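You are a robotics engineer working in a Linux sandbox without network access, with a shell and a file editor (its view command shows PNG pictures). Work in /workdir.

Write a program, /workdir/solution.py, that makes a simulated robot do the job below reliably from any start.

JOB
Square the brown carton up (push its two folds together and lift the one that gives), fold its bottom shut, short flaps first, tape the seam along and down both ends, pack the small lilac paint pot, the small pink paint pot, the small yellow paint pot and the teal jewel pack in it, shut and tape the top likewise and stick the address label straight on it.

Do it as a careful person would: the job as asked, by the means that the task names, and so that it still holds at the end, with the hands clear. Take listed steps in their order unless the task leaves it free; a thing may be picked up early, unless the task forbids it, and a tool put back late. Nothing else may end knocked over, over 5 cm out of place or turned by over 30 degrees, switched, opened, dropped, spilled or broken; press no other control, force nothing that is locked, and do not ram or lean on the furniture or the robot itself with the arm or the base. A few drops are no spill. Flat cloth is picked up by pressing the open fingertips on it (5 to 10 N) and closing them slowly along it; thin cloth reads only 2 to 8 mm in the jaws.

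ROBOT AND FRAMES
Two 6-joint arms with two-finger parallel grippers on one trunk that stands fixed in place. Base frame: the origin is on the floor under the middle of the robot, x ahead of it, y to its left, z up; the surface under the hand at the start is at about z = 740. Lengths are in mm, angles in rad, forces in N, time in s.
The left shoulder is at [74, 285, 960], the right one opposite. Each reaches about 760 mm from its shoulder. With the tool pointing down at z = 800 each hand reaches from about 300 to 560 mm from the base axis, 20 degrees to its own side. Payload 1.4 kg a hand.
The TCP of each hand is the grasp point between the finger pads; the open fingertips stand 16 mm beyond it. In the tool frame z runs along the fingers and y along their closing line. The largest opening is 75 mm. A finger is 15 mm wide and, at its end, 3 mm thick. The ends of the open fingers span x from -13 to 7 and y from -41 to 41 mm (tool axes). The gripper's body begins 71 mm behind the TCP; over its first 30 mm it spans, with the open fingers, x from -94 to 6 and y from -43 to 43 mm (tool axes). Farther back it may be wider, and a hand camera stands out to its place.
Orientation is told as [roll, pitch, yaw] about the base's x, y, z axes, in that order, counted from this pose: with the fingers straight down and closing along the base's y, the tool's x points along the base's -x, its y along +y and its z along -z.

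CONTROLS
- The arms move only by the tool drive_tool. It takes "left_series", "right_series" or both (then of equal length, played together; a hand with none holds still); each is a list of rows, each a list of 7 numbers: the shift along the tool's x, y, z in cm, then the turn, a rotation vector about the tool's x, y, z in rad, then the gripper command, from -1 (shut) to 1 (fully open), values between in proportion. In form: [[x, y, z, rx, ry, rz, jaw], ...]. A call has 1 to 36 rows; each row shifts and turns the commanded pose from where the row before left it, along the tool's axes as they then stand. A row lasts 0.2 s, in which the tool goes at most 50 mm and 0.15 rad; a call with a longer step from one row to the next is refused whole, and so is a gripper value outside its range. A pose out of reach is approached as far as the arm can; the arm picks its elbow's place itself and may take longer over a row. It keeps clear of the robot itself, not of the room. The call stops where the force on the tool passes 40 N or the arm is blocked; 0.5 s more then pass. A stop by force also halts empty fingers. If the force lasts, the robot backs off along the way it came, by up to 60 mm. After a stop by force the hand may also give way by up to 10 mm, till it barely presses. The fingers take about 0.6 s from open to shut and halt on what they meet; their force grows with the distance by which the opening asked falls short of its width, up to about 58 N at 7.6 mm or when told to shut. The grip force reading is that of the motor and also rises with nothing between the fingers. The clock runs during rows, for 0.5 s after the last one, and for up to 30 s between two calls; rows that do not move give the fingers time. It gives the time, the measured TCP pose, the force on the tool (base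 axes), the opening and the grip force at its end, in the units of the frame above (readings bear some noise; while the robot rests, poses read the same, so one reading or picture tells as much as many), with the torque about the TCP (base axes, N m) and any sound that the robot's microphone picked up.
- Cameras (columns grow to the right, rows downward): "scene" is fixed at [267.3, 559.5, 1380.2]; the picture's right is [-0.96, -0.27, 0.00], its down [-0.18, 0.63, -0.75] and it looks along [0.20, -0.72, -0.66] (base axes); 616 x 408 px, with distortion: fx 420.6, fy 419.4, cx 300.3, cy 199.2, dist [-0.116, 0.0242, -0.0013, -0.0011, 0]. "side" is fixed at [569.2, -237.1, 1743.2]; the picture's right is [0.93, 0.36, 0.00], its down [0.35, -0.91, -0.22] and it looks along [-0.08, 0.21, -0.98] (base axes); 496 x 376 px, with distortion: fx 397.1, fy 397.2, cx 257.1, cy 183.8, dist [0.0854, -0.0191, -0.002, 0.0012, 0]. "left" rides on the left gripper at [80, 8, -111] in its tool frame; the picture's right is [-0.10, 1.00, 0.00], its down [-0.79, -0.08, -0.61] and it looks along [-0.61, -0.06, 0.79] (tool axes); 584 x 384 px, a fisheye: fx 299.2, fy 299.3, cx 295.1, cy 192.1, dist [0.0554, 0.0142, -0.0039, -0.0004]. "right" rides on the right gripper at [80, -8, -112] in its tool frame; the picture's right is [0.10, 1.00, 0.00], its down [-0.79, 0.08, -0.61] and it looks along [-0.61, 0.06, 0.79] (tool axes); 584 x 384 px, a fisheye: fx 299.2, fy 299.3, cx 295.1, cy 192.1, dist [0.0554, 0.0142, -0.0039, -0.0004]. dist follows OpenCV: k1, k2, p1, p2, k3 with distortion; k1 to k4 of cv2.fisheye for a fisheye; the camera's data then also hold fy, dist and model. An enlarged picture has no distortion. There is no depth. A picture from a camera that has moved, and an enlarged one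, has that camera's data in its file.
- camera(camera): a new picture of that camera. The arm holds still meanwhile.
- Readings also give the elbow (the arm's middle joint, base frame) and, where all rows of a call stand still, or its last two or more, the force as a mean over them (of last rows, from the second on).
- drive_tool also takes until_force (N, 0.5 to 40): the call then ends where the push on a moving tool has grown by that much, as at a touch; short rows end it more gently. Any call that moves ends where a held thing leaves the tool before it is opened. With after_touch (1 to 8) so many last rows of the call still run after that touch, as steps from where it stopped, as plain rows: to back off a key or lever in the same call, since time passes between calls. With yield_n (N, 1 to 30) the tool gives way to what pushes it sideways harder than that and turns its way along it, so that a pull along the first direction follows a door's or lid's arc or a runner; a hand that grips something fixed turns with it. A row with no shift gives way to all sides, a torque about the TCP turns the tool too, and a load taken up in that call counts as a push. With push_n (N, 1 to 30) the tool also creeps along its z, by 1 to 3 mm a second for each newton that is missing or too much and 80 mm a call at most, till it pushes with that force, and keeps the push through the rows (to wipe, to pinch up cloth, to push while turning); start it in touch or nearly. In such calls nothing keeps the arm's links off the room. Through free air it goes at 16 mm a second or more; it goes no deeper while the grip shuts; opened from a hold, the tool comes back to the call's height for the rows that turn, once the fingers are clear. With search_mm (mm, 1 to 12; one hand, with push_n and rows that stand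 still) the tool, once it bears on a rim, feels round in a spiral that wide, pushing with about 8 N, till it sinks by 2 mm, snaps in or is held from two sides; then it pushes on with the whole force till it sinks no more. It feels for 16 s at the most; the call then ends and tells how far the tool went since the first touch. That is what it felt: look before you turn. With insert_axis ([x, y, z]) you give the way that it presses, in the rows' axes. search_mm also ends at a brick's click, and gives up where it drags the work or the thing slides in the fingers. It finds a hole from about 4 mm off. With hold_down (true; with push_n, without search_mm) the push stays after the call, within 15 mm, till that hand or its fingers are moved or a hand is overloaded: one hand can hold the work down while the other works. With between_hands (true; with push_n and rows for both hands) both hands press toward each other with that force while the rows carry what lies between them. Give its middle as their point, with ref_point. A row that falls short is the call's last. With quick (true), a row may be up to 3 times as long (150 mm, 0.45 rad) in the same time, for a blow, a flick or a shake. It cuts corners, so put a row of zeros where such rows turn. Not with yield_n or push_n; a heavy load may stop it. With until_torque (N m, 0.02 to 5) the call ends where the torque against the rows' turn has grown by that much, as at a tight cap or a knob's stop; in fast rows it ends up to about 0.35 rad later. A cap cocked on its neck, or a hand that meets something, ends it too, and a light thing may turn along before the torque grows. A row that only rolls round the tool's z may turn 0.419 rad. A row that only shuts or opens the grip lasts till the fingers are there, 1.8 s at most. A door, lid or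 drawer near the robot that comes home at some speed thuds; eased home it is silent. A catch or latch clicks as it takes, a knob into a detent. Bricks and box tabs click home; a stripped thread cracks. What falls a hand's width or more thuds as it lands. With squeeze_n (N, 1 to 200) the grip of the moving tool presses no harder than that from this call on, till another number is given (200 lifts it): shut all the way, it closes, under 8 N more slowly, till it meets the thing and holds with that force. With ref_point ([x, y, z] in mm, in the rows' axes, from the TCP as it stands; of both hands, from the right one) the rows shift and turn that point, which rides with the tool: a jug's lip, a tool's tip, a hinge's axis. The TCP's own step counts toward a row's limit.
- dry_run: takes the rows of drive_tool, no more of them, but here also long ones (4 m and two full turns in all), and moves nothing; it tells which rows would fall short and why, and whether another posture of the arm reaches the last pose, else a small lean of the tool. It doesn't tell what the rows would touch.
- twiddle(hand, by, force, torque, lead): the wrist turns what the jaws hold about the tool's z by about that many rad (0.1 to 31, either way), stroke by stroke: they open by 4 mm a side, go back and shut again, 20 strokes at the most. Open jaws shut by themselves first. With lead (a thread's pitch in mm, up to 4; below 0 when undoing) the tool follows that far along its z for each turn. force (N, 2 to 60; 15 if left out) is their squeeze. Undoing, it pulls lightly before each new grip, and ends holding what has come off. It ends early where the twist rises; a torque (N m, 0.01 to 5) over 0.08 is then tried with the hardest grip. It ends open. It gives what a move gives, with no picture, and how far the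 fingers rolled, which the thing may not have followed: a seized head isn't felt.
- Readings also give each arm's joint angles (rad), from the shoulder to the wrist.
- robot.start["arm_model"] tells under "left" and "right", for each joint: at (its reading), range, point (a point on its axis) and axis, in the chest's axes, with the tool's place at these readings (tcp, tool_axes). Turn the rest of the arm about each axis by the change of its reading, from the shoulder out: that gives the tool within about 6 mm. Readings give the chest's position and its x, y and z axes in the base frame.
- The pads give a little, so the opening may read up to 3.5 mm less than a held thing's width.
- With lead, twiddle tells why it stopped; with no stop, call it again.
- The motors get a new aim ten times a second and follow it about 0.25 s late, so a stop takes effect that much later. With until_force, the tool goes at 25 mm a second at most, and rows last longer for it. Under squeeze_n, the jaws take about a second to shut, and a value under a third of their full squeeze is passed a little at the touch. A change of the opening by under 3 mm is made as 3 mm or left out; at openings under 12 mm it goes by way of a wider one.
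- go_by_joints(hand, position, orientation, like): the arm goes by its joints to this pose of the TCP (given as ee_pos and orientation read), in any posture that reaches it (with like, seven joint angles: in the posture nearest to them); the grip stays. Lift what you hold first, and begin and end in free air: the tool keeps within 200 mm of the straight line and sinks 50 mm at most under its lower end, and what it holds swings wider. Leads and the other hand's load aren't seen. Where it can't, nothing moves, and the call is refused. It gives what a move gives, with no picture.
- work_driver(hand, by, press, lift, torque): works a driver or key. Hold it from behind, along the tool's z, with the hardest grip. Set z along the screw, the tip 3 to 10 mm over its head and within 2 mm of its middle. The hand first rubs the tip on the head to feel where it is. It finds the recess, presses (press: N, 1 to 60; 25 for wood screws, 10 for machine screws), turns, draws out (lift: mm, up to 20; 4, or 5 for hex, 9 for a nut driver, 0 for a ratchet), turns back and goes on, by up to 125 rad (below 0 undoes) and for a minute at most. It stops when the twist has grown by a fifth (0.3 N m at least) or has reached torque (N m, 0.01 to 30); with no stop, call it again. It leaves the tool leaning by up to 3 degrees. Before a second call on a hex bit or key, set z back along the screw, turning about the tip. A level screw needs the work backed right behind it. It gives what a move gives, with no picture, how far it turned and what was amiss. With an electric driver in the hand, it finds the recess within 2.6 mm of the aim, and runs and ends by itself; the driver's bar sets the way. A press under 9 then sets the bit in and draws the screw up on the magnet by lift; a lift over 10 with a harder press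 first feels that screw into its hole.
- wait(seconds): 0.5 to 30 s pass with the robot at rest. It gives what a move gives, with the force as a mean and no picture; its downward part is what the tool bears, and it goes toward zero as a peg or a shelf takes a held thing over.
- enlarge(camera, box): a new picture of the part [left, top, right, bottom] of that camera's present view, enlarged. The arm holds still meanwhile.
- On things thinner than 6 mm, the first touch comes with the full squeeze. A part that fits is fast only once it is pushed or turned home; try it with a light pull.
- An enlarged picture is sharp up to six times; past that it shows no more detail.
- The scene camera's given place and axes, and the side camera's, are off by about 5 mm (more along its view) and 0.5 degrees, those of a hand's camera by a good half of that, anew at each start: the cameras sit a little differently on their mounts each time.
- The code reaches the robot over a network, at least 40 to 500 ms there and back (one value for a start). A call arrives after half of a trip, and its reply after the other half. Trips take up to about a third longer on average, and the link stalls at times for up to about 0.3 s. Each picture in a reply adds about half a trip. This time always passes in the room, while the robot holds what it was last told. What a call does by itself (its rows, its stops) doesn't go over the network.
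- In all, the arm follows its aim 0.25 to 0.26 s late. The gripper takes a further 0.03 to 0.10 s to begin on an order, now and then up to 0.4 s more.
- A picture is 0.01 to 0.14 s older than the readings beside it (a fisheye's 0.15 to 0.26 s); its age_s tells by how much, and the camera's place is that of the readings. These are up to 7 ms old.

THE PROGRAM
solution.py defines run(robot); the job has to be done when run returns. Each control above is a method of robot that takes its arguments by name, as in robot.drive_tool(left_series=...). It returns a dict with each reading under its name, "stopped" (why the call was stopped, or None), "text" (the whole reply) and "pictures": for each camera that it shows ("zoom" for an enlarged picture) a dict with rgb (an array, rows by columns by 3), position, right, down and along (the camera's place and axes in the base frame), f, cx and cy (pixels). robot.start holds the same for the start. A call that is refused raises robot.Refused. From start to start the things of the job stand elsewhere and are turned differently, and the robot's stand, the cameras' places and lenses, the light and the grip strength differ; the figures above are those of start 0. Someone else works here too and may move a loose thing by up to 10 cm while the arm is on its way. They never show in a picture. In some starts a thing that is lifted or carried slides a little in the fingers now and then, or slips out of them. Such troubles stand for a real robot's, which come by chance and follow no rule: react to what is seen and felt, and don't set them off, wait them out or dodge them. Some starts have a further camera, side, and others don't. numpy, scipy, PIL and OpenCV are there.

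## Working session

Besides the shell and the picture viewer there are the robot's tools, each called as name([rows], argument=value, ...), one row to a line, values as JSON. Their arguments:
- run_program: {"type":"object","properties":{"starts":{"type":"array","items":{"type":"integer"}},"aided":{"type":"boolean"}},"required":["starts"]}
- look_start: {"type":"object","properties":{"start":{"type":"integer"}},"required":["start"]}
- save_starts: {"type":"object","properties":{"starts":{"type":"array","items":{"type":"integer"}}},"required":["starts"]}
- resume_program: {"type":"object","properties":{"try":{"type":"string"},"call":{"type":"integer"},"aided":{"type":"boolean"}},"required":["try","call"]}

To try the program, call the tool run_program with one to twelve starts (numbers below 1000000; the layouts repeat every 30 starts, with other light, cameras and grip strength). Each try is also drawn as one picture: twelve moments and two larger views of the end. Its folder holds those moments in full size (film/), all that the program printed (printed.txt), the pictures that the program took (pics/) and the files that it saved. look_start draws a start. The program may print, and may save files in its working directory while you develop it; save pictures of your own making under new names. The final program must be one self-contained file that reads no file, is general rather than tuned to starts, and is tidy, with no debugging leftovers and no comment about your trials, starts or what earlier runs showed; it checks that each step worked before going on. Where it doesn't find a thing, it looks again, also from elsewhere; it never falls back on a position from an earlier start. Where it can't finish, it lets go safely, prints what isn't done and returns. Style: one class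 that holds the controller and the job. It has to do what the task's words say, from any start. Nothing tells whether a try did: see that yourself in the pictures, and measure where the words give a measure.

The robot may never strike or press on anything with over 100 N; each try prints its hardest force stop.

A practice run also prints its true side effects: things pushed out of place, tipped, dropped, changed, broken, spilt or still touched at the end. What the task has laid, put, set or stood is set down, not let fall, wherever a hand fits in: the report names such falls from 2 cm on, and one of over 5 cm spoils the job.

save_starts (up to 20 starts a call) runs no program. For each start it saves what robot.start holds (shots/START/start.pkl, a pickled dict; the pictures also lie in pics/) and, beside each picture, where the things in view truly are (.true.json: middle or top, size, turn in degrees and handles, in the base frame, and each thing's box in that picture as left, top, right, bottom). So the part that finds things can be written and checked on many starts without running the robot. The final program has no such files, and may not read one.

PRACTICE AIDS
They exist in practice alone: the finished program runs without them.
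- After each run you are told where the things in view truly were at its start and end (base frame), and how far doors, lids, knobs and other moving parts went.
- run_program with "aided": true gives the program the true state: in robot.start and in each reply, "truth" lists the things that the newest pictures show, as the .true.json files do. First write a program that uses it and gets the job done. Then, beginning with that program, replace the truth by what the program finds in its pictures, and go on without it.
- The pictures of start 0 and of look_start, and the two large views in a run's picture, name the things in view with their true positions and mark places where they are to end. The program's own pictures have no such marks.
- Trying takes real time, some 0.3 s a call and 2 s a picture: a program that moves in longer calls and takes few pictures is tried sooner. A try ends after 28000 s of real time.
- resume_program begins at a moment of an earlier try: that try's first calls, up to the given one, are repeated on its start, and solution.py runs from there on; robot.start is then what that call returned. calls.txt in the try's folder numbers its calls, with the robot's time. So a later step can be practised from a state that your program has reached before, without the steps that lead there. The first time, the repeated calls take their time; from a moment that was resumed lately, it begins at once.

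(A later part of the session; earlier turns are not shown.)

resume_program(try="103_start84", call=347, aided=true)

```text
start 84: the program ran to its end; ended at 1068 s after 291 calls; force stops 0; side effects: none; picture: runs/111_start84/film.png
truly, at the start (base frame, mm): brown carton middle [411.0, 33.0, 742.0], turned -72.0 degrees; small lilac paint pot middle [312.0, -321.0, 759.0], turned 157.0 degrees; brown carton inside top [368.0, 19.0, 818.0], turned -72.0 degrees; small pink paint pot middle [469.0, -315.0, 759.0], turned -79.0 degrees; small yellow paint pot middle [297.0, -185.0, 759.0], turned -104.0 degrees; teal jewel pack middle [377.0, -411.0, 753.0], turned 26.0 degrees; address label middle [601.0, -312.0, 815.0], turned -96.0 degrees; brown carton left bottom flap middle [319.0, 39.0, 748.0], turned to 0.0 degrees (shut 90.0, open 0.0); brown carton front bottom flap middle [326.0, 5.0, 742.0], turned to 0.0 degrees (shut 90.0, open 0.0); brown carton left wall middle [400.0, 66.0, 748.0], turned to 2.0 degrees (shut 90.0, open 0.0); brown carton back bottom flap middle [374.0, -138.0, 751.0], turned to 0.0 degrees (shut 90.0, open 0.0); brown carton left top flap middle [480.0, 93.0, 748.0], turned to 0.0 degrees (shut 90.0, open 0.0); brown carton back wall middle [458.0, -110.0, 751.0], turned to 178.0 degrees (shut 90.0, open 0.0); brown carton front top flap middle [495.0, 61.0, 742.0], turned to 0.0 degrees (shut 90.0, open 0.0); brown carton back top flap middle [542.0, -82.0, 751.0], turned to 0.0 degrees (shut 90.0, open 0.0); label feeder middle [627.0, -314.0, 777.0], turned -96.0 degrees
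truly, at the end (base frame, mm): brown carton middle [442.0, -82.0, 792.0], turned -130.0 degrees; small lilac paint pot middle [399.0, -79.0, 765.0], turned 46.0 degrees; brown carton inside top [384.0, -33.0, 748.0], turned -130.0 degrees; small pink paint pot middle [375.0, 8.0, 765.0], turned -27.0 degrees; small yellow paint pot middle [425.0, -36.0, 765.0], turned -14.0 degrees; teal jewel pack middle [330.0, -45.0, 760.0], turned -130.0 degrees; address label middle [601.0, -312.0, 815.0], turned -96.0 degrees; brown carton front top flap middle [442.0, -82.0, 881.0], turned to 0.6 degrees (shut 90.0, open 0.0); brown carton back top flap middle [322.0, 12.0, 881.0], turned to 1.2 degrees (shut 90.0, open 0.0); brown carton left top flap middle [454.0, 51.0, 877.0], turned to -1.2 degrees (shut 90.0, open 0.0); brown carton right top flap middle [310.0, -121.0, 877.0], turned to -0.3 degrees (shut 90.0, open 0.0); brown carton back wall middle [322.0, 12.0, 792.0], turned to 92.1 degrees (shut 90.0, open 0.0); brown carton left wall middle [454.0, 51.0, 792.0], turned to 87.9 degrees (shut 90.0, open 0.0); brown carton right wall middle [310.0, -121.0, 792.0], turned to 87.9 degrees (shut 90.0, open 0.0); brown carton front bottom flap middle [413.0, -58.0, 742.0], turned to 90.2 degrees (shut 90.0, open 0.0); brown carton back bottom flap middle [351.0, -12.0, 742.0], turned to 90.1 degrees (shut 90.0, open 0.0)
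truly, parts that move: brown carton left bottom flap turns from 90 (shut) to 0 (open) degrees: 0 at the start, 0 to 94.5 on the way, 89.9 at the end; brown carton front bottom flap turns from 90 (shut) to 0 (open) degrees: 0 at the start, 0 to 90.5 on the way, 90.2 at the end; brown carton left wall turns from 90 (shut) to 0 (open) degrees: 2 at the start, 2 to 87.9 on the way, 87.9 at the end; brown carton back bottom flap turns from 90 (shut) to 0 (open) degrees: 0 at the start, 0 to 90.3 on the way, 90.1 at the end; brown carton left top flap turns from 90 (shut) to 0 (open) degrees: 0 at the start, -1.2 to 1.6 on the way, -1.2 at the end; brown carton back wall turns from 90 (shut) to 0 (open) degrees: 178 at the start, 92.1 to 178 on the way, 92.1 at the end; brown carton front top flap turns from 90 (shut) to 0 (open) degrees: 0 at the start, 0 to 1.6 on the way, 0.6 at the end; brown carton back top flap turns from 90 (shut) to 0 (open) degrees: 0 at the start, 0 to 1.7 on the way, 1.2 at the end
The parcel is packed, taped and labelled.
```

```bash
cd /workdir; grep -v " T: \|leg [12] \|station" runs/111_start84/log.txt | cut -c1-150 | grep -v "saw .* pot\|saw jewel\|now \|take\|convey" | head -70; cat runs/111_start84/printed.txt | tail -5
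```

```text
resumed /workdir/runs/103_start84/log.txt 347
#347 t657 > flip
#347 t657 >> roll_over carton
#353   saw carton (397 15 27°) [917.  92.  86.  78.  86.  94.] m0.77 err [-5.4 -2.7] -0.0°
#373   saw upended carton (321 -19 24°)  m0.70 err [-67.9 -30.5] 89.3°
#373 t702 >> roll_over upended carton
#379   saw upended carton (322 -20 24°)  m0.77 err [-66.5 -30.6] 89.4°
#386   leg 3 l err [-3.  0. -6.] F [-6.  6. -4.] w0 r err [-2. -0.  1.] F [-2. -5. -2.] w0 
#389   leg 4 l err [-2. -1.  1.] F [-3.  5.  5.] w0 r err [-1. -2.  4.] F [ 3. -6.  2.] w0 
#391   leg 5 l err [-2. -1. -2.] F [ 3. -1. -1.] w0 r err [ 0. -2.  5.] F [-7. -2. -0.] w0 
#398   saw carton (366 1 22°) [843.  88.  -0.  -0.   1.   2.] m0.76 err [0.5 1.9] -0.6°
== saved turn over at call 402 t 753.6
#402 t754 > pack
#402 t754 >> put_in lilac pot 1
#422   leg 3 r err [-1.  1.  1.] F [-0.  0. -4.] w44 
#425 t792 >>> lower_into lilac pot
#430   saw carton (366 2 23°) [843.  87.  -1.  -0.   2.   0.] m0.75 err [-0.1  3. ] -0.4°
#439   leg 3 r err [-2. -3. -2.] F [5. 4. 2.] w56 
   inside lilac [ 24.  34. 765.]
== saved put at call 444 t 812.3
#444 t812 >> put_in jewel pack -1
#459   leg 3 r err [-2.  2.  1.] F [-1.  0. -4.] w48 
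#462 t843 >>> lower_into jewel pack
#467   saw carton (368 4 22°) [843.  88.  -1.  -1.   2.  -1.] m0.72 err [-0.1  2.9] -0.8°
#476   leg 3 r err [-2. -0. -1.] F [ 2.  2. -1.] w56 
   inside lilac [ 22.  39. 765.] jewel [ 44. -33. 760.] 0°
#481 t863 >> bring (380 -41 52°)
#487   saw carton (370 4 202°) [843.  88.   1.  -0.   0.  -2.] m0.75 err [-0.8  1.3] 0.2°
#493   leg 3 l err [ 4. -4.  1.] F [-4.  4. -0.] w0 r err [-5.  1. -0.] F [ 2. -1. -3.] w0 
#495   leg 4 l err [ 3. -1.  1.] F [-7.  1.  0.] w0 r err [-1. -3.  0.] F [ 2.  2. -0.] w0 
#500   saw carton (373 -10 142°) [843.  89.   1.   1.  -4.  -2.] m0.69 err [0.4 1.2] 0.8°
#506   saw carton (373 -12 140°) [843.  87.  -3.   0.   0.  -1.] m0.80 err [ 0.1 -1.5] -0.9°
#512   leg 3 l err [ 2. -1. -1.] F [-4.  4.  0.] w0 r err [-3.  7.  3.] F [-5. -6. -1.] w0 
#514   leg 4 l err [ 2. -2.  3.] F [-8.  1.  0.] w0 r err [ 0. -3. -1.] F [ 3.  2. -1.] w0 
#519   saw carton (378 -15 115°) [843.  89.  -0.  -0.  -5.  -0.] m0.69 err [ 1.1 -2.2] 0.2°
#525   saw carton (375 -15 115°) [843.  89.   1.   1.  -1.  -1.] m0.67 err [-2.2 -1.9] 0.3°
#531   leg 3 l err [ 2. -1.  1.] F [-4.  4.  0.] w0 r err [-3.  0.  3.] F [ 1. -4. -3.] w0 
#533   leg 4 l err [ 1. -2.  3.] F [-9.  0.  1.] w0 r err [ 2. -0.  3.] F [ 2.  2. -3.] w0 
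#538   saw carton (377 -37 55°) [843.  89.   3.   0.  -2.  -0.] m0.61 err [-0.  -3.5] 0.6°
#544   saw carton (373 -37 55°) [843.  89.   1.  -1.  -2.  -0.] m0.72 err [-3.6 -3.1] 0.6°
#550   leg 3 l err [ 7.  3. -2.] F [-3.  4. -1.] w0 r err [3. 4. 6.] F [ 2. -4. -2.] w0 
#552   leg 4 l err [-1. -0.  3.] F [-8. -1.  0.] w0 r err [-2.  0.  0.] F [ 3.  2. -2.] w0 
#557   saw carton (378 -36 51°) [843.  89.  -1.  -4.   2.  -0.] m0.69 err [-6.1 -3.2] 0.6°
#557 t958 >> put_in pink pot 1
#574   leg 3 r err [-3. -1. -3.] F [-1.  1. -3.] w44 
#578 t989 >>> lower_into pink pot
#583   saw carton (379 -34 50°) [843.  87.  -1.   1.   1.  -2.] m0.74 err [-5. -1.] 0.0°
#592   leg 3 r err [ 0. -3. -3.] F [5. 4. 2.] w56 
   inside lilac [-23. -40. 765.] jewel [-45.  33. 760.] 0° pink [ 26.  33. 766.]
== saved put at call 597 t 1009.2
#597 t1009 >> put_in yellow pot -1
#619 t1047 >>> lower_into yellow pot
#624   saw carton (379 -35 50°) [843.  88.   0.  -0.   1.  -2.] m0.76 err [-4.9 -1.7] -0.4°
#633   leg 3 r err [-1. -1. -3.] F [3. 4. 2.] w56 
   inside lilac [-26. -41. 765.] jewel [-44.  34. 760.] 0° pink [ 26.  33. 765.] yellow [ 24. -33. 765.]
== saved put at call 638 t 1066.4
== saved pack goods at call 638 t 1066.4
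The parcel is packed, taped and labelled.
```

```bash
cd /workdir; ls; cat build.sh; wc -l src/*.py; cat x/e2.py
```

```text
__pycache__
build.sh
dev
log.txt
pics
runs
shots
solution.py
src
start0
v
x
#!/bin/bash
# build.sh [experiment.py] : solution.py = src/* (+ dev tail + experiment); dev/S.py = importable copy
cd /workdir
cat src/[a-y]_*.py dev/tail.py > dev/S.py
if [ -n "$1" ]; then cat dev/S.py "$1" > solution.py; else cat src/[a-z]_*.py > solution.py; fi
python3 -m py_compile solution.py
   273 src/a_math.py
    82 src/b_const.py
   317 src/b_see.py
   306 src/c_motion.py
   190 src/d_calib.py
   143 src/e_find.py
   124 src/f_plan.py
   221 src/g_goods.py
   165 src/h_erect.py
   184 src/i_fold.py
   321 src/j_tape.py
   126 src/k_pack.py
    83 src/l_label.py
    56 src/m_job.py
     4 src/z_run.py
  2595 total
def walls_seen(s):
    c = s.places['carton']; G = turn('z', c.yaw); z = c.shape[0] - 25
    for sgn in (-1, 1):
        P = c.at + G @ vec(sgn * 114, 0, z); best = []
        for hand in HANDS:
            for az in range(-120, 121, 15):
                for tilt in (20, 40, 60):
                    for off in (-40, -20, 0, 20, 40):
                        R = aim(az, tilt); o, A = s.mount[hand]; d = R @ A @ unit(vec(math.tan(deg(off)), -.25, 1)); w = Way(P - 250 * d - R @ o, R, OPEN)
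                        sc = -sgn * d @ G[:, 0]
                        if sc > .25 and s.solve(hand, w)[1] > .1: best.append((sc, hand, w))
        for sc, hand, w in sorted(best, key=lambda b: -b[0]):
            if s.ease(hand, [w]) > 14:
                s.travel(hold=5, **{hand: w}); s.look(hand); log('wall', sgn, hand, '%.2f' % sc, s.n); s.stand_by(hand); break
def run(robot):
    s = Dev(robot); spying(s); s.verbose = False; carry_on(s)
    for n in s.fixed: s.look(n)
    if len(s.done) == 8:
        with contextlib.suppress(Exception): walls_seen(s)
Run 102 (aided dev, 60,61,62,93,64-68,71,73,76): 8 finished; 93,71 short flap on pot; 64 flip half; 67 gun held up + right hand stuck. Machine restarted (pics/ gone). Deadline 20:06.
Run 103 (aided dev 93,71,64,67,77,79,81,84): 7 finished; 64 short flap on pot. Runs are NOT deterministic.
```

```bash
cd /workdir; cat dev/tail.py; cat src/m_job.py src/z_run.py; cat dev/sm.sh dev/lg.sh; cat v/fin.py
```

```text
# ================================================================ DEV ONLY
import pickle, re, sys, os, time, traceback
np.set_printoptions(precision=1, suppress=True, linewidth=170)
LOG = open('log.txt', 'a')
def log(*a): print(*a, file=LOG, flush=True)
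class Dev(Packer):
    n = 0; T = {}; verbose = False
    def call(s, control, **k):
        r = super().call(control, **k); s.n += 1
        s.T = dict(s.T, **{t['name']: t for t in r.get('truth', [])}); s.fresh = {t['name']: t for t in r.get('truth', [])}
        if 'left_ee_pos' in r:
            notes = [l for l in r['text'].split('\n') if l.strip() and not re.match(r'(t:|left_|right_|chest|left joints|right joints|pictures|hardest|stops so)', l)]
            if (notes or r['stopped']) and not (len(notes) == 1 and 'rip' in notes[0]): log(f'#{s.n} note:', repr(r['stopped']), *notes)
        return r
    def move(s, left=None, right=None, **k):
        st = super().move(left, right, **k)
        if s.verbose: s.report(*[h for h, w in zip(HANDS, (left, right)) if w is not None])
        return st
    def look(s, name):
        v = super().look(name); os.makedirs('views', exist_ok=True); keep(f'views/{s.n:03d}_{name}', (v, s.fresh)); return v
    def report(s, *hands):
        for h in hands:
            p, R = s.pose(h); log(f'#{s.n}', h[0], 'at', p, 'err', p - s.goal[h].p, 'rot', np.degrees(rot_vector(R @ s.goal[h].R.T)), 'F', vec(s.reply.get(h + '_mean force', s.reply[h + '_ft_force'])), 'w', s.width(h))
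    def save(s, name=''):
        d = {k: v for k, v in s.__dict__.items() if k not in ('robot', 'reply', 'spy', 'move')}
        pickle.dump(pack(d), open(f'st_{s.n}.pkl', 'wb')); log('== saved', name, 'at call', s.n, 't', s.reply['t'])
    def restore(s, run, n): s.__dict__.update(unpack(pickle.load(open(f'/workdir/runs/{run}/st_{n}.pkl', 'rb'))))
    def bl(s, *a):
        T = getattr(s, 'fresh', {}); o = ''
        for n, t in sorted(T.items(), key=lambda x: x[0].split()[::-1]):
            if 'now' in t and abs(t['now']) > 1.5 and not (n.endswith('wall') and abs(t['now'] - 90) < 3): o += ' ' + ''.join(w[0] for w in n.split()[2:]).rstrip('f') + '=%d' % t['now']
        t = T.get('brown carton inside'); c = T.get('brown carton')
        log(f'#{s.n}', *a, 'T:', o, t and (t['top'], t['yaw']), c and c.get('tilt'))
def pack(x):
    if isinstance(x, tuple) and hasattr(x, '_fields'): return ('__nt__', type(x).__name__, [pack(v) for v in x])
    if isinstance(x, dict): return {k: pack(v) for k, v in x.items()}
    if isinstance(x, (list, tuple)): return type(x)(pack(v) for v in x)
    return x
def unpack(x):
    if isinstance(x, tuple) and len(x) == 3 and isinstance(x[0], str) and x[0] == '__nt__': return globals()[x[1]](*[unpack(v) for v in x[2]])
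    if isinstance(x, dict): return {k: unpack(v) for k, v in x.items()}
    if isinstance(x, (list, tuple)): return type(x)(unpack(v) for v in x)
    return x
def keep(name, x): pickle.dump(pack(x), open(name + '.pkl', 'wb'))
def fetch(f): return unpack(pickle.load(open(f, 'rb')))
def resume(robot, run=None, n=0):
    s = Dev.__new__(Dev); s.robot = robot; s.reply = robot.start
    s.contact = dict.fromkeys(HANDS, 10 * UP); s.cargo = dict.fromkeys(HANDS); s.things = {}
    if run: s.restore(run, n); return s
    shots, s.mount, s.T, s.fixed = fetch('/workdir/runs/040_start24/shots.pkl'); s.error, s.clear = fetch('/workdir/v/err24.pkl')
    s.command, s.bias, s.load, s.n = {}, {}, dict.fromkeys(HANDS), n; s.goal = {h: Way(jaw=robot.start[h + '_width']) for h in HANDS}
    for h in HANDS:
        s.call('go_by_joints', hand=h, position=s.reply[h + '_ee_pos'], orientation=s.reply[h + '_orientation'])
    for h in HANDS: s.adopt(h)
    return s
def zoom(s, name, P, w=80):
    v = s.__dict__.setdefault('fx', {}).get(name) if name in s.fixed else None
    if v is None: v = s.fx[name] = s.look(name)
    hh, ww = v.rgb.shape[:2]; u, t = project(v, P); u = np.clip(u, w, ww - w); t = np.clip(t, w * hh / ww, hh - w * hh / ww)
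    return s.call('enlarge', camera=name, box=[int(u - w), int(t - w * hh / ww), int(u + w), int(t + w * hh / ww)])['pictures']['zoom']
def boxT(s):
    t = s.T.get('brown carton inside'); return vec(t['top']), t['yaw']
def marg(h, ways): return min(inverse(h, w[0], w[1])[1] for w in ways)
def peek(s, hand, P, d, az, tilt, roll=0):
    "hand pose whose camera has P a little above its picture centre, d away"
    R = aim(az, tilt, roll); o, A = s.mount[hand]
    return Way(vec(P) - R @ (A @ unit(vec(0, -.3, 1))) * d - R @ o, R, OPEN)
def ortho(v, o, G, x0, x1, y0, y1, z, k=.5):
    "plane z of frame (o,G); x to the right, y up; ticks every 10/50"
    im = lookup(v.rgb, project(v, grid(o + G @ vec(x0, y1, z), G[:, 0] * k, -G[:, 1] * k, (x1 - x0) / k, (y1 - y0) / k)), cv2.INTER_CUBIC).copy()
    for x in range(-(-x0 // 10) * 10, x1, 10):
        for y in range(-(-y0 // 10) * 10, y1, 10):
            cv2.circle(im, (int((x - x0) / k), int((y1 - y) / k)), 1 if x % 50 == 0 and y % 50 == 0 else 0, (255, 255, 0), -1)
        if x % 50 == 0: cv2.putText(im, str(x), (int((x - x0) / k) - 8, 10), 0, .33, (255, 255, 255))
    for y in range(-(-y0 // 50) * 50, y1, 50): cv2.putText(im, str(y), (0, int((y1 - y) / k) + 3), 0, .33, (255, 255, 255))
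    return im
def show(ims, cols=2, name='a'):
    h, w = max(i.shape[0] for i in ims), max(i.shape[1] for i in ims); W = np.zeros((h * -(-len(ims) // cols), w * cols, 3), np.uint8)
    for k, i in enumerate(ims): W[k // cols * h:k // cols * h + i.shape[0], k % cols * w:k % cols * w + i.shape[1]] = i if i.ndim == 3 else i[..., None]
    cv2.imwrite(f'/workdir/v/{name}.png', W[:, :, ::-1])
def truth_of(T, name):
    try:
        if name == 'tape gun':
            t = T['red tape gun']; return vec(t['centre']) + turn('z', t['yaw']) @ vec(141.5, -50, 0), t['yaw']
        if name == 'label': t = T['address label']; return vec(t['centre']), t['yaw'] + 90
        if name == 'blank': t = T['brown carton']; return vec(t['centre']), t['yaw'] + 180
        if 'carton' in name: t = T['brown carton inside']; return vec(t['top']), t['yaw']
        t = [v for k, v in T.items() if k.endswith(name.replace(' pot', ' paint pot'))][0]; return vec(t['centre']), t['yaw']
    except Exception: return None
def brief(a):
    if isinstance(a, Place): return '(%.0f %.0f %.0f°)' % (*a.at[:2], a.yaw)
    if isinstance(a, (float, np.floating)): return '%.0f' % a
    return str(a) if isinstance(a, (str, int)) else None
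def traced(name):
    f = getattr(Packer, name)
    def g(s, *a, **k):
        s.depth = getattr(s, 'depth', 0) + 1; log(f'#{s.n} t{s.reply["t"]:.0f}', '>' * s.depth, name, *filter(None, map(brief, a)))
        try: r = f(s, *a, **k)
        finally: s.depth -= 1
        if name == 'choose_station': log('    station', brief(r[0]), 'stay' if r[0] is s.places[a[0]] else '' if r[1] is r[0] else 'via ' + brief(r[1]))
        return r
    setattr(Dev, name, g)
def _note(s, name, p):
    if p.doubt is not None and sys._getframe(1).f_code.co_name in ('locate', 'approach', 'seek', 'map_table', 'tell_apart'):
        t = truth_of(getattr(s, 'fresh', {}), name)
        log(f'#{s.n}   saw', name, brief(p), vec(p.shape).round() if len(p.shape) else '', 'm%.2f' % p.match, *(('err', (p.at - t[0])[:2], '%.1f°' % wrap(p.yaw - t[1], 180) * ('pot' not in name)) if t else ()))
        if name in ('blank', 'carton', 'upended carton'): s.bl()
    return Packer.note(s, name, p)
Dev.note = _note
def _follow(s, plan, leg, hands=HANDS, **k):
    st = Packer.follow(s, plan, leg, hands, **k)
    if s.verbose is not None: log(f'#{s.n}   leg', leg, *[f'{h[0]} err {(s.pose(h)[0] - s.goal[h].p).round()} F {vec(s.reply[h + "_ft_force"]).round()} w{s.width(h):.0f}' for h in plan if h in hands], st or '')
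    if getattr(s, 'spy', None): s.spy()
    return st
Dev.follow = _follow
for _n in ('choose_station relocate take convey seek inspect slide_blank open_blank tip_up draw_in ready_gun swing_gun grasp_gun bring spread fold_shorts fold_longs fetch_gun regrip_gun lay_gun tape tape_seam flip roll_over pack put_in lower_into withdraw set_down stick_label peel return_gun close').split():
    if hasattr(Packer, _n): traced(_n)
def attempt(s, *steps):
    for step in steps:
        name, *a = step if isinstance(step, tuple) else (step,)
        try: getattr(s, name)(*a); s.depth = 0; s.save(name)
        except Exception as e:
            log(traceback.format_exc()[-900:]); print('FAILED', name, repr(e)); return False
    return True
def started(robot):
    s = Dev(robot); s.prepare(); s.save('mapped'); return s
def _map(s, shots):
    keep('shots', (shots, s.mount, s.T, s.fixed)); Packer.map_table(s, shots)
Dev.map_table = _map
def again(robot):
    "resume from the newest state saved on this start at this moment"
    import glob
    start = re.search(r'_start(\d+)', os.getcwd()).group(1)
    for f in sorted(glob.glob(f'/workdir/runs/*_start{start}/log.txt'), reverse=True):
        for n, t in re.findall(r'== saved .* at call (\d+) t ([\d.]+)', open(f).read()):
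            if -.15 < robot.start['t'] - float(t) < 6:
                s = resume(robot, f.split('/')[-2], int(n)); [s.__dict__.setdefault(k, v) for k, v in dict(station=None, gun_rest=None, held=None, label_skew=None, slips=0, upset=False, closed={'bottom': 0, 'top': 0}).items()]; s.depth = 0; s.packed = list(s.packed); log('resumed', f, n)
                return s
    raise RuntimeError(f'no state at t {robot.start["t"]}')
def _persist(s, what, step, tries=3):
    def logged():
        try: step()
        except Exception as e:
            log('!! TROUBLE', what, repr(e)[:200], [(f.name, f.lineno) for f in traceback.extract_tb(e.__traceback__) if f.name not in ('g', 'logged', '<lambda>')][-6:]); raise
    if what in getattr(s, 'done', ()): return True
    if getattr(s, 'stop_after', None) in getattr(s, 'done', ()): return True
    ok = Packer.persist(s, what, logged, tries); s.depth = 0
    if ok and 'clear' not in what: s.done = [*getattr(s, 'done', ()), what]; s.save(what.split()[0] + ' ' + what.split()[-1])
    return ok
Dev.persist = _persist
def _saving(name):
    f = getattr(Dev, name)
    def g(s, *a, **k):
        r = f(s, *a, **k); d = s.depth; s.save(name); s.depth = d; return r
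    setattr(Dev, name, g)
for _n in ('fold_shorts', 'fold_longs'): _saving(_n)
STEPS = ['find the things', 'square the carton up', 'shut and tape the bottom', 'turn the carton over', 'pack the goods', 'shut and tape the top', 'stick the label on', 'put the tape gun back']
def carry_on(s, first=None, last=None):
    "first, last: indices into STEPS"
    if first is not None: s.done = STEPS[:first]
    s.stop_after = None if last is None else STEPS[last]; s.work()
def spying(s):
    def spy():
        f = [x.name for x in traceback.extract_stack()]
        if not {'take', 'relocate', 'slide_blank'} & set(f): 
            s.call('camera', camera='side' if 'side' in s.fixed and {'tape_seam', 'put_in'} & set(f) else 'scene'); s.bl()
            if 'put_in' in f and s.packed:
                with contextlib.suppress(Exception): inside(s, GOODS, s.fresh)
    s.spy = spy
def _feel(s):
    r = Packer.feel_gun(s); t = s.fresh.get('red tape gun'); (p, R), (g, A) = s.pose('left'), s.gun_grip
    log(f'#{s.n}   grip', g, 'turned', np.degrees(rot_vector(A @ aim(180, 0).T)), *(('centre err', (p + R @ A.T @ (vec(-141.5, 50, 769) - g) - vec(t['centre']))) if t else ())); return r
Dev.feel_gun = _feel
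def inside(s, names=None, T=None):
    t = s.T['brown carton inside']; c, y = vec(t['top']), t['yaw']; Y = s.places['carton'].yaw
    log('   inside' if T is None else '     now', *[f'{n.split()[0]} {((r[0] - c * (1, 1, 0)) @ turn("z", Y + wrap(y - Y, 180))).round()}' + (' %d°' % wrap(r[1] - y, 180)) * ('jewel' in n) for n in names or s.packed for r in [truth_of(T or s.T, n)] if r and norm((r[0] - c)[:2]) < 130])
def _put(s, *a, f=Dev.put_in):
    f(s, *a)
    if not hasattr(s, 'out'):
        with contextlib.suppress(Exception): inside(s)
        if len(s.packed) != 2: s.save('put')
Dev.put_in = _put
def _roll(s, *stops, **k):
    h = len(s.heard)
    try: return Packer.roll(s, *stops, **k)
    finally:
        A = turn('z', s.seam.yaw).T @ s.pose('left')[1] @ s.gun_grip[1].T
        if s.verbose is not None: log(f'#{s.n}     roll', vec(stops[-1]), 'at', s.roller_at().round(), 'lean %.0f' % math.degrees(math.atan2(-A[0, 0], -A[2, 0])), s.heard[h:].replace('heard: ', ''), true_roller(s) if tuple(stops[-1][:2]) in ((-126, -26), (-50, 12), (76, 12), (125, -35)) and s.verbose is not None else '')
def true_roller(s):
    try:
        heard = s.heard; s.call('camera', camera='scene'); s.heard = heard; T = s.fresh; end = 'top' if s.places['carton'].shape[0] < 880 else 'bottom'
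        a, b = (vec(s.T[f'brown carton {w} {end} flap']['centre']) for w in ('front', 'back')); Y = s.seam.yaw + wrap(s.T['brown carton']['yaw'] + 90 * (abs(wrap(s.T['brown carton']['yaw'] - s.seam.yaw, 180)) > 45) - s.seam.yaw, 180)
        n = heading(Y + 90); g = T['red tape gun']; c, h = vec(g['centre']), vec(g['handles'][0]); m = (a + b) / 2
        return 'TRUE y %.1f z %.0f roll %.1f seamerr %.1f yaw %.1f' % ((c - m) @ n - 1.52 * (h - c) @ n, g['foot_top_z'][0] + 12 - m[2] - 1.7, (h - c) @ n, (s.seam.at - m) @ n, s.seam.yaw - Y)
    except Exception as e: return repr(e)
Dev.roll = _roll
def _seam(s, *a, f=Dev.tape_seam):
    try: f(s, *a)
    except Trouble as e: log('!! tape pass failed:', e); raise
Dev.tape_seam = _seam
def rolling_log(s):
    "log the roller in the true carton's frame after each move of the left hand while it tapes"
    def move(left=None, right=None, **k):
        st = Dev.move(s, left, right, **k); f = [x.name for x in traceback.extract_stack()]
        if left is not None and 'tape_seam' in f and 'approach' not in f and 'travel' not in f:
            if getattr(s, 'zooming', 0): zoom(s, s.zooming, s.pose('left')[0] + s.pose('left')[1] @ s.contact['left'], 50)
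            p, R = s.pose('left'); c, yaw = boxT(s); G = turn('z', s.places['carton'].yaw + wrap(yaw - s.places['carton'].yaw, 180)); top = s.places['carton'].shape[0] + 1.7
            A = G.T @ R @ s.gun_grip[1].T
            log(f'#{s.n}     roller', (p + R @ s.contact['left'] - vec(c[0], c[1], top)) @ G, 'lag', s.roller_lag(), 'lean %.0f axis' % math.degrees(math.atan2(-A[0, 0], -A[2, 0])), np.degrees(A[[0, 2], 2]), 'F', (vec(s.reply['left_ft_force']) @ G).round())
        return st
    s.move = move
def midway(robot, run, n, **places):
    "resume at any moment from the state saved at call n, with things re-measured from the truth"
    s = resume(robot, run, n); s.depth = 0; s.verbose = False; s.slips = 0; s.upset = False; s.__dict__.setdefault('closed', {'bottom': 0, 'top': 0})
    for h in HANDS: s.goal[h] = s.goal[h]._replace(jaw=robot.start[h + '_width']); s.adopt(h, False)
    for c in s.fixed: s.look(c)
    for g in GOODS:
        t = truth_of(s.T, g)
        if t and g in s.things and norm((t[0] - s.places[g].at)[:2]) > 15: s.note(g, Place(t[0] * (1, 1, 0), t[1]))
    for name, p in places.items(): s.note(name, p)
    return s
    # ------------------------------------------------------------ the whole job

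    def prepare(self):
        """Calibrate the arms and cameras, and find everything."""
        if self.table is None or not self.places:
            self.begin()
            shots = self.survey()
            self.swing_to(**PARK)
            self.calibrate(shots)
            self.map_table(shots)
        for name in ('blank', 'tape gun', 'label', *GOODS):
            if name not in self.places:
                self.seek(name)
        self.gun_home = self.places['tape gun']

    def withdraw(self):
        """Stop pressing, set down what the hands hold, and take them clear."""
        self.move(**dict.fromkeys(HANDS, Way(force=STILL)), hold=2)
        if self.cargo['left'] is not None:
            self.stand_by('right')
            self.lay_gun(self.gun_rest or self.gun_home)
        if self.held:
            self.set_down()
        for h in HANDS:
            self.stand_by(h)

    def work(self):
        """Do the steps in turn; after a setback, withdraw and take the step up again where it stands."""
        steps = {'find the things': self.prepare,
                 'square the carton up': self.erect,
                 'shut and tape the bottom': lambda: self.close('bottom', self.turning(), 50),
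                 'turn the carton over': self.flip,
                 'pack the goods': self.pack,
                 'shut and tape the top': lambda: self.close('top', self.labelling()),
                 'stick the label on': self.stick_label,
                 'put the tape gun back': self.return_gun}
        undone = []
        for what, step in steps.items():
            if undone and (step != self.return_gun or self.gun_rest is None) or not self.persist(what, step):
                undone.append(what)
        self.cargo['right'] = self.cargo['right'] if self.held else None
        self.persist('take the hands clear', self.withdraw)
        print('Not done: ' + ', '.join(undone) if undone else 'The parcel is packed, taped and labelled.')

    def persist(self, what, step, tries=3):
        for _ in range(tries):
            try:
                if self.upset:
                    self.withdraw()
                self.upset = False
                step()
                return True
            except Exception as trouble:
                print(f'Trying to {what}: {trouble}')
                self.upset = True
        return False


def run(robot):
    Packer(robot).work()
#!/bin/bash
# sm.sh run... : troubles and notes of runs
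for r in "$@"; do echo "=== $r"; grep -E '!!|note:|inside|== saved (square|shut|turn|pack|stick)' /workdir/runs/$r/log.txt | grep -vE "note: None heard: (snap|rip|rip, snap|snap, rip)$" | sed 's/\. / /g; s/\.\]/]/g; s/\[ */[/g; s/  */ /g; s/ at call / /; s/== saved //; s/out of reach, approached as far as the arm can/OOR/' | awk '/inside/{last=$0; next} {if(last!="" && /^pack/){print last; last=""} print}' | cut -c1-${W:-170} | awk '/^(square|shut|turn|pack|stick)/{printf "%s; ", $0; n=1; next} {if(n)print ""; n=0; print} END{if(n)print ""}'; done
#!/bin/bash
# lg.sh run_start [from-line-regex] [width] : compact log
sed -n "/${2:-saved mapped}/,\$p" /workdir/runs/$1/log.txt | grep -v "^  File\|^    *[~^]\+$" | sed 's/\. / /g; s/\.\]/]/g; s/\[ */[/g; s/  */ /g; s/\.0\b//g' | cut -c1-${3:-130}
import sys,glob,os; sys.path.insert(0,'../dev')
from S import *
def num(f): return int(re.findall(r'\d+',os.path.basename(f))[0])
def final(run):
    st=sorted(glob.glob(f'../runs/{run}/st_*.pkl'),key=num); d=fetch(st[-1]); c=d['places']['carton']; G=turn('z',c.yaw); n0=num(st[-2])-6
    V=[(num(f),fetch(f)[0]) for f in glob.glob(f'../runs/{run}/views/*.pkl') if num(f)>=n0]; out=[]
    for nrm,P,A,box in ((UP,c.at+844.7*UP,G,(-125,125,-85,85,0,1.)),)+tuple((s*G[:,0],c.at+792*UP+s*114*G[:,0],np.c_[G[:,1]*s,UP,G[:,0]*s],(-85,85,-65,65,0,1.)) for s in (-1,1)):
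        best=(0,np.zeros((9,9,3),np.uint8))
        for n,v in V:
            if not in_view(v,P,project(v,P)): continue
            im=ortho(v,P,A,*box); r=im.astype(int); h,w=r.shape[:2]; r=r[20:h-20,20:w-20]; brown=((r[...,0]>r[...,2]+8)|(r.min(2)>130)).mean()
            sc=min(v.f[0]/norm(P-v.at),1)*(unit(v.at-P)@nrm)*brown**4
            if sc>best[0]: best=sc,im
        out.append(best[1])
    im=np.zeros((170,250+340,3),np.uint8); x=0
    for i,w in zip(out,(250,170,170)): im[:i.shape[0],x:x+i.shape[1]]=i; x+=w
    cv2.putText(im,run,(260,160),0,.5,(255,255,255)); return im
if __name__=='__main__': show([final(r) for r in sys.argv[1:]],2)
```

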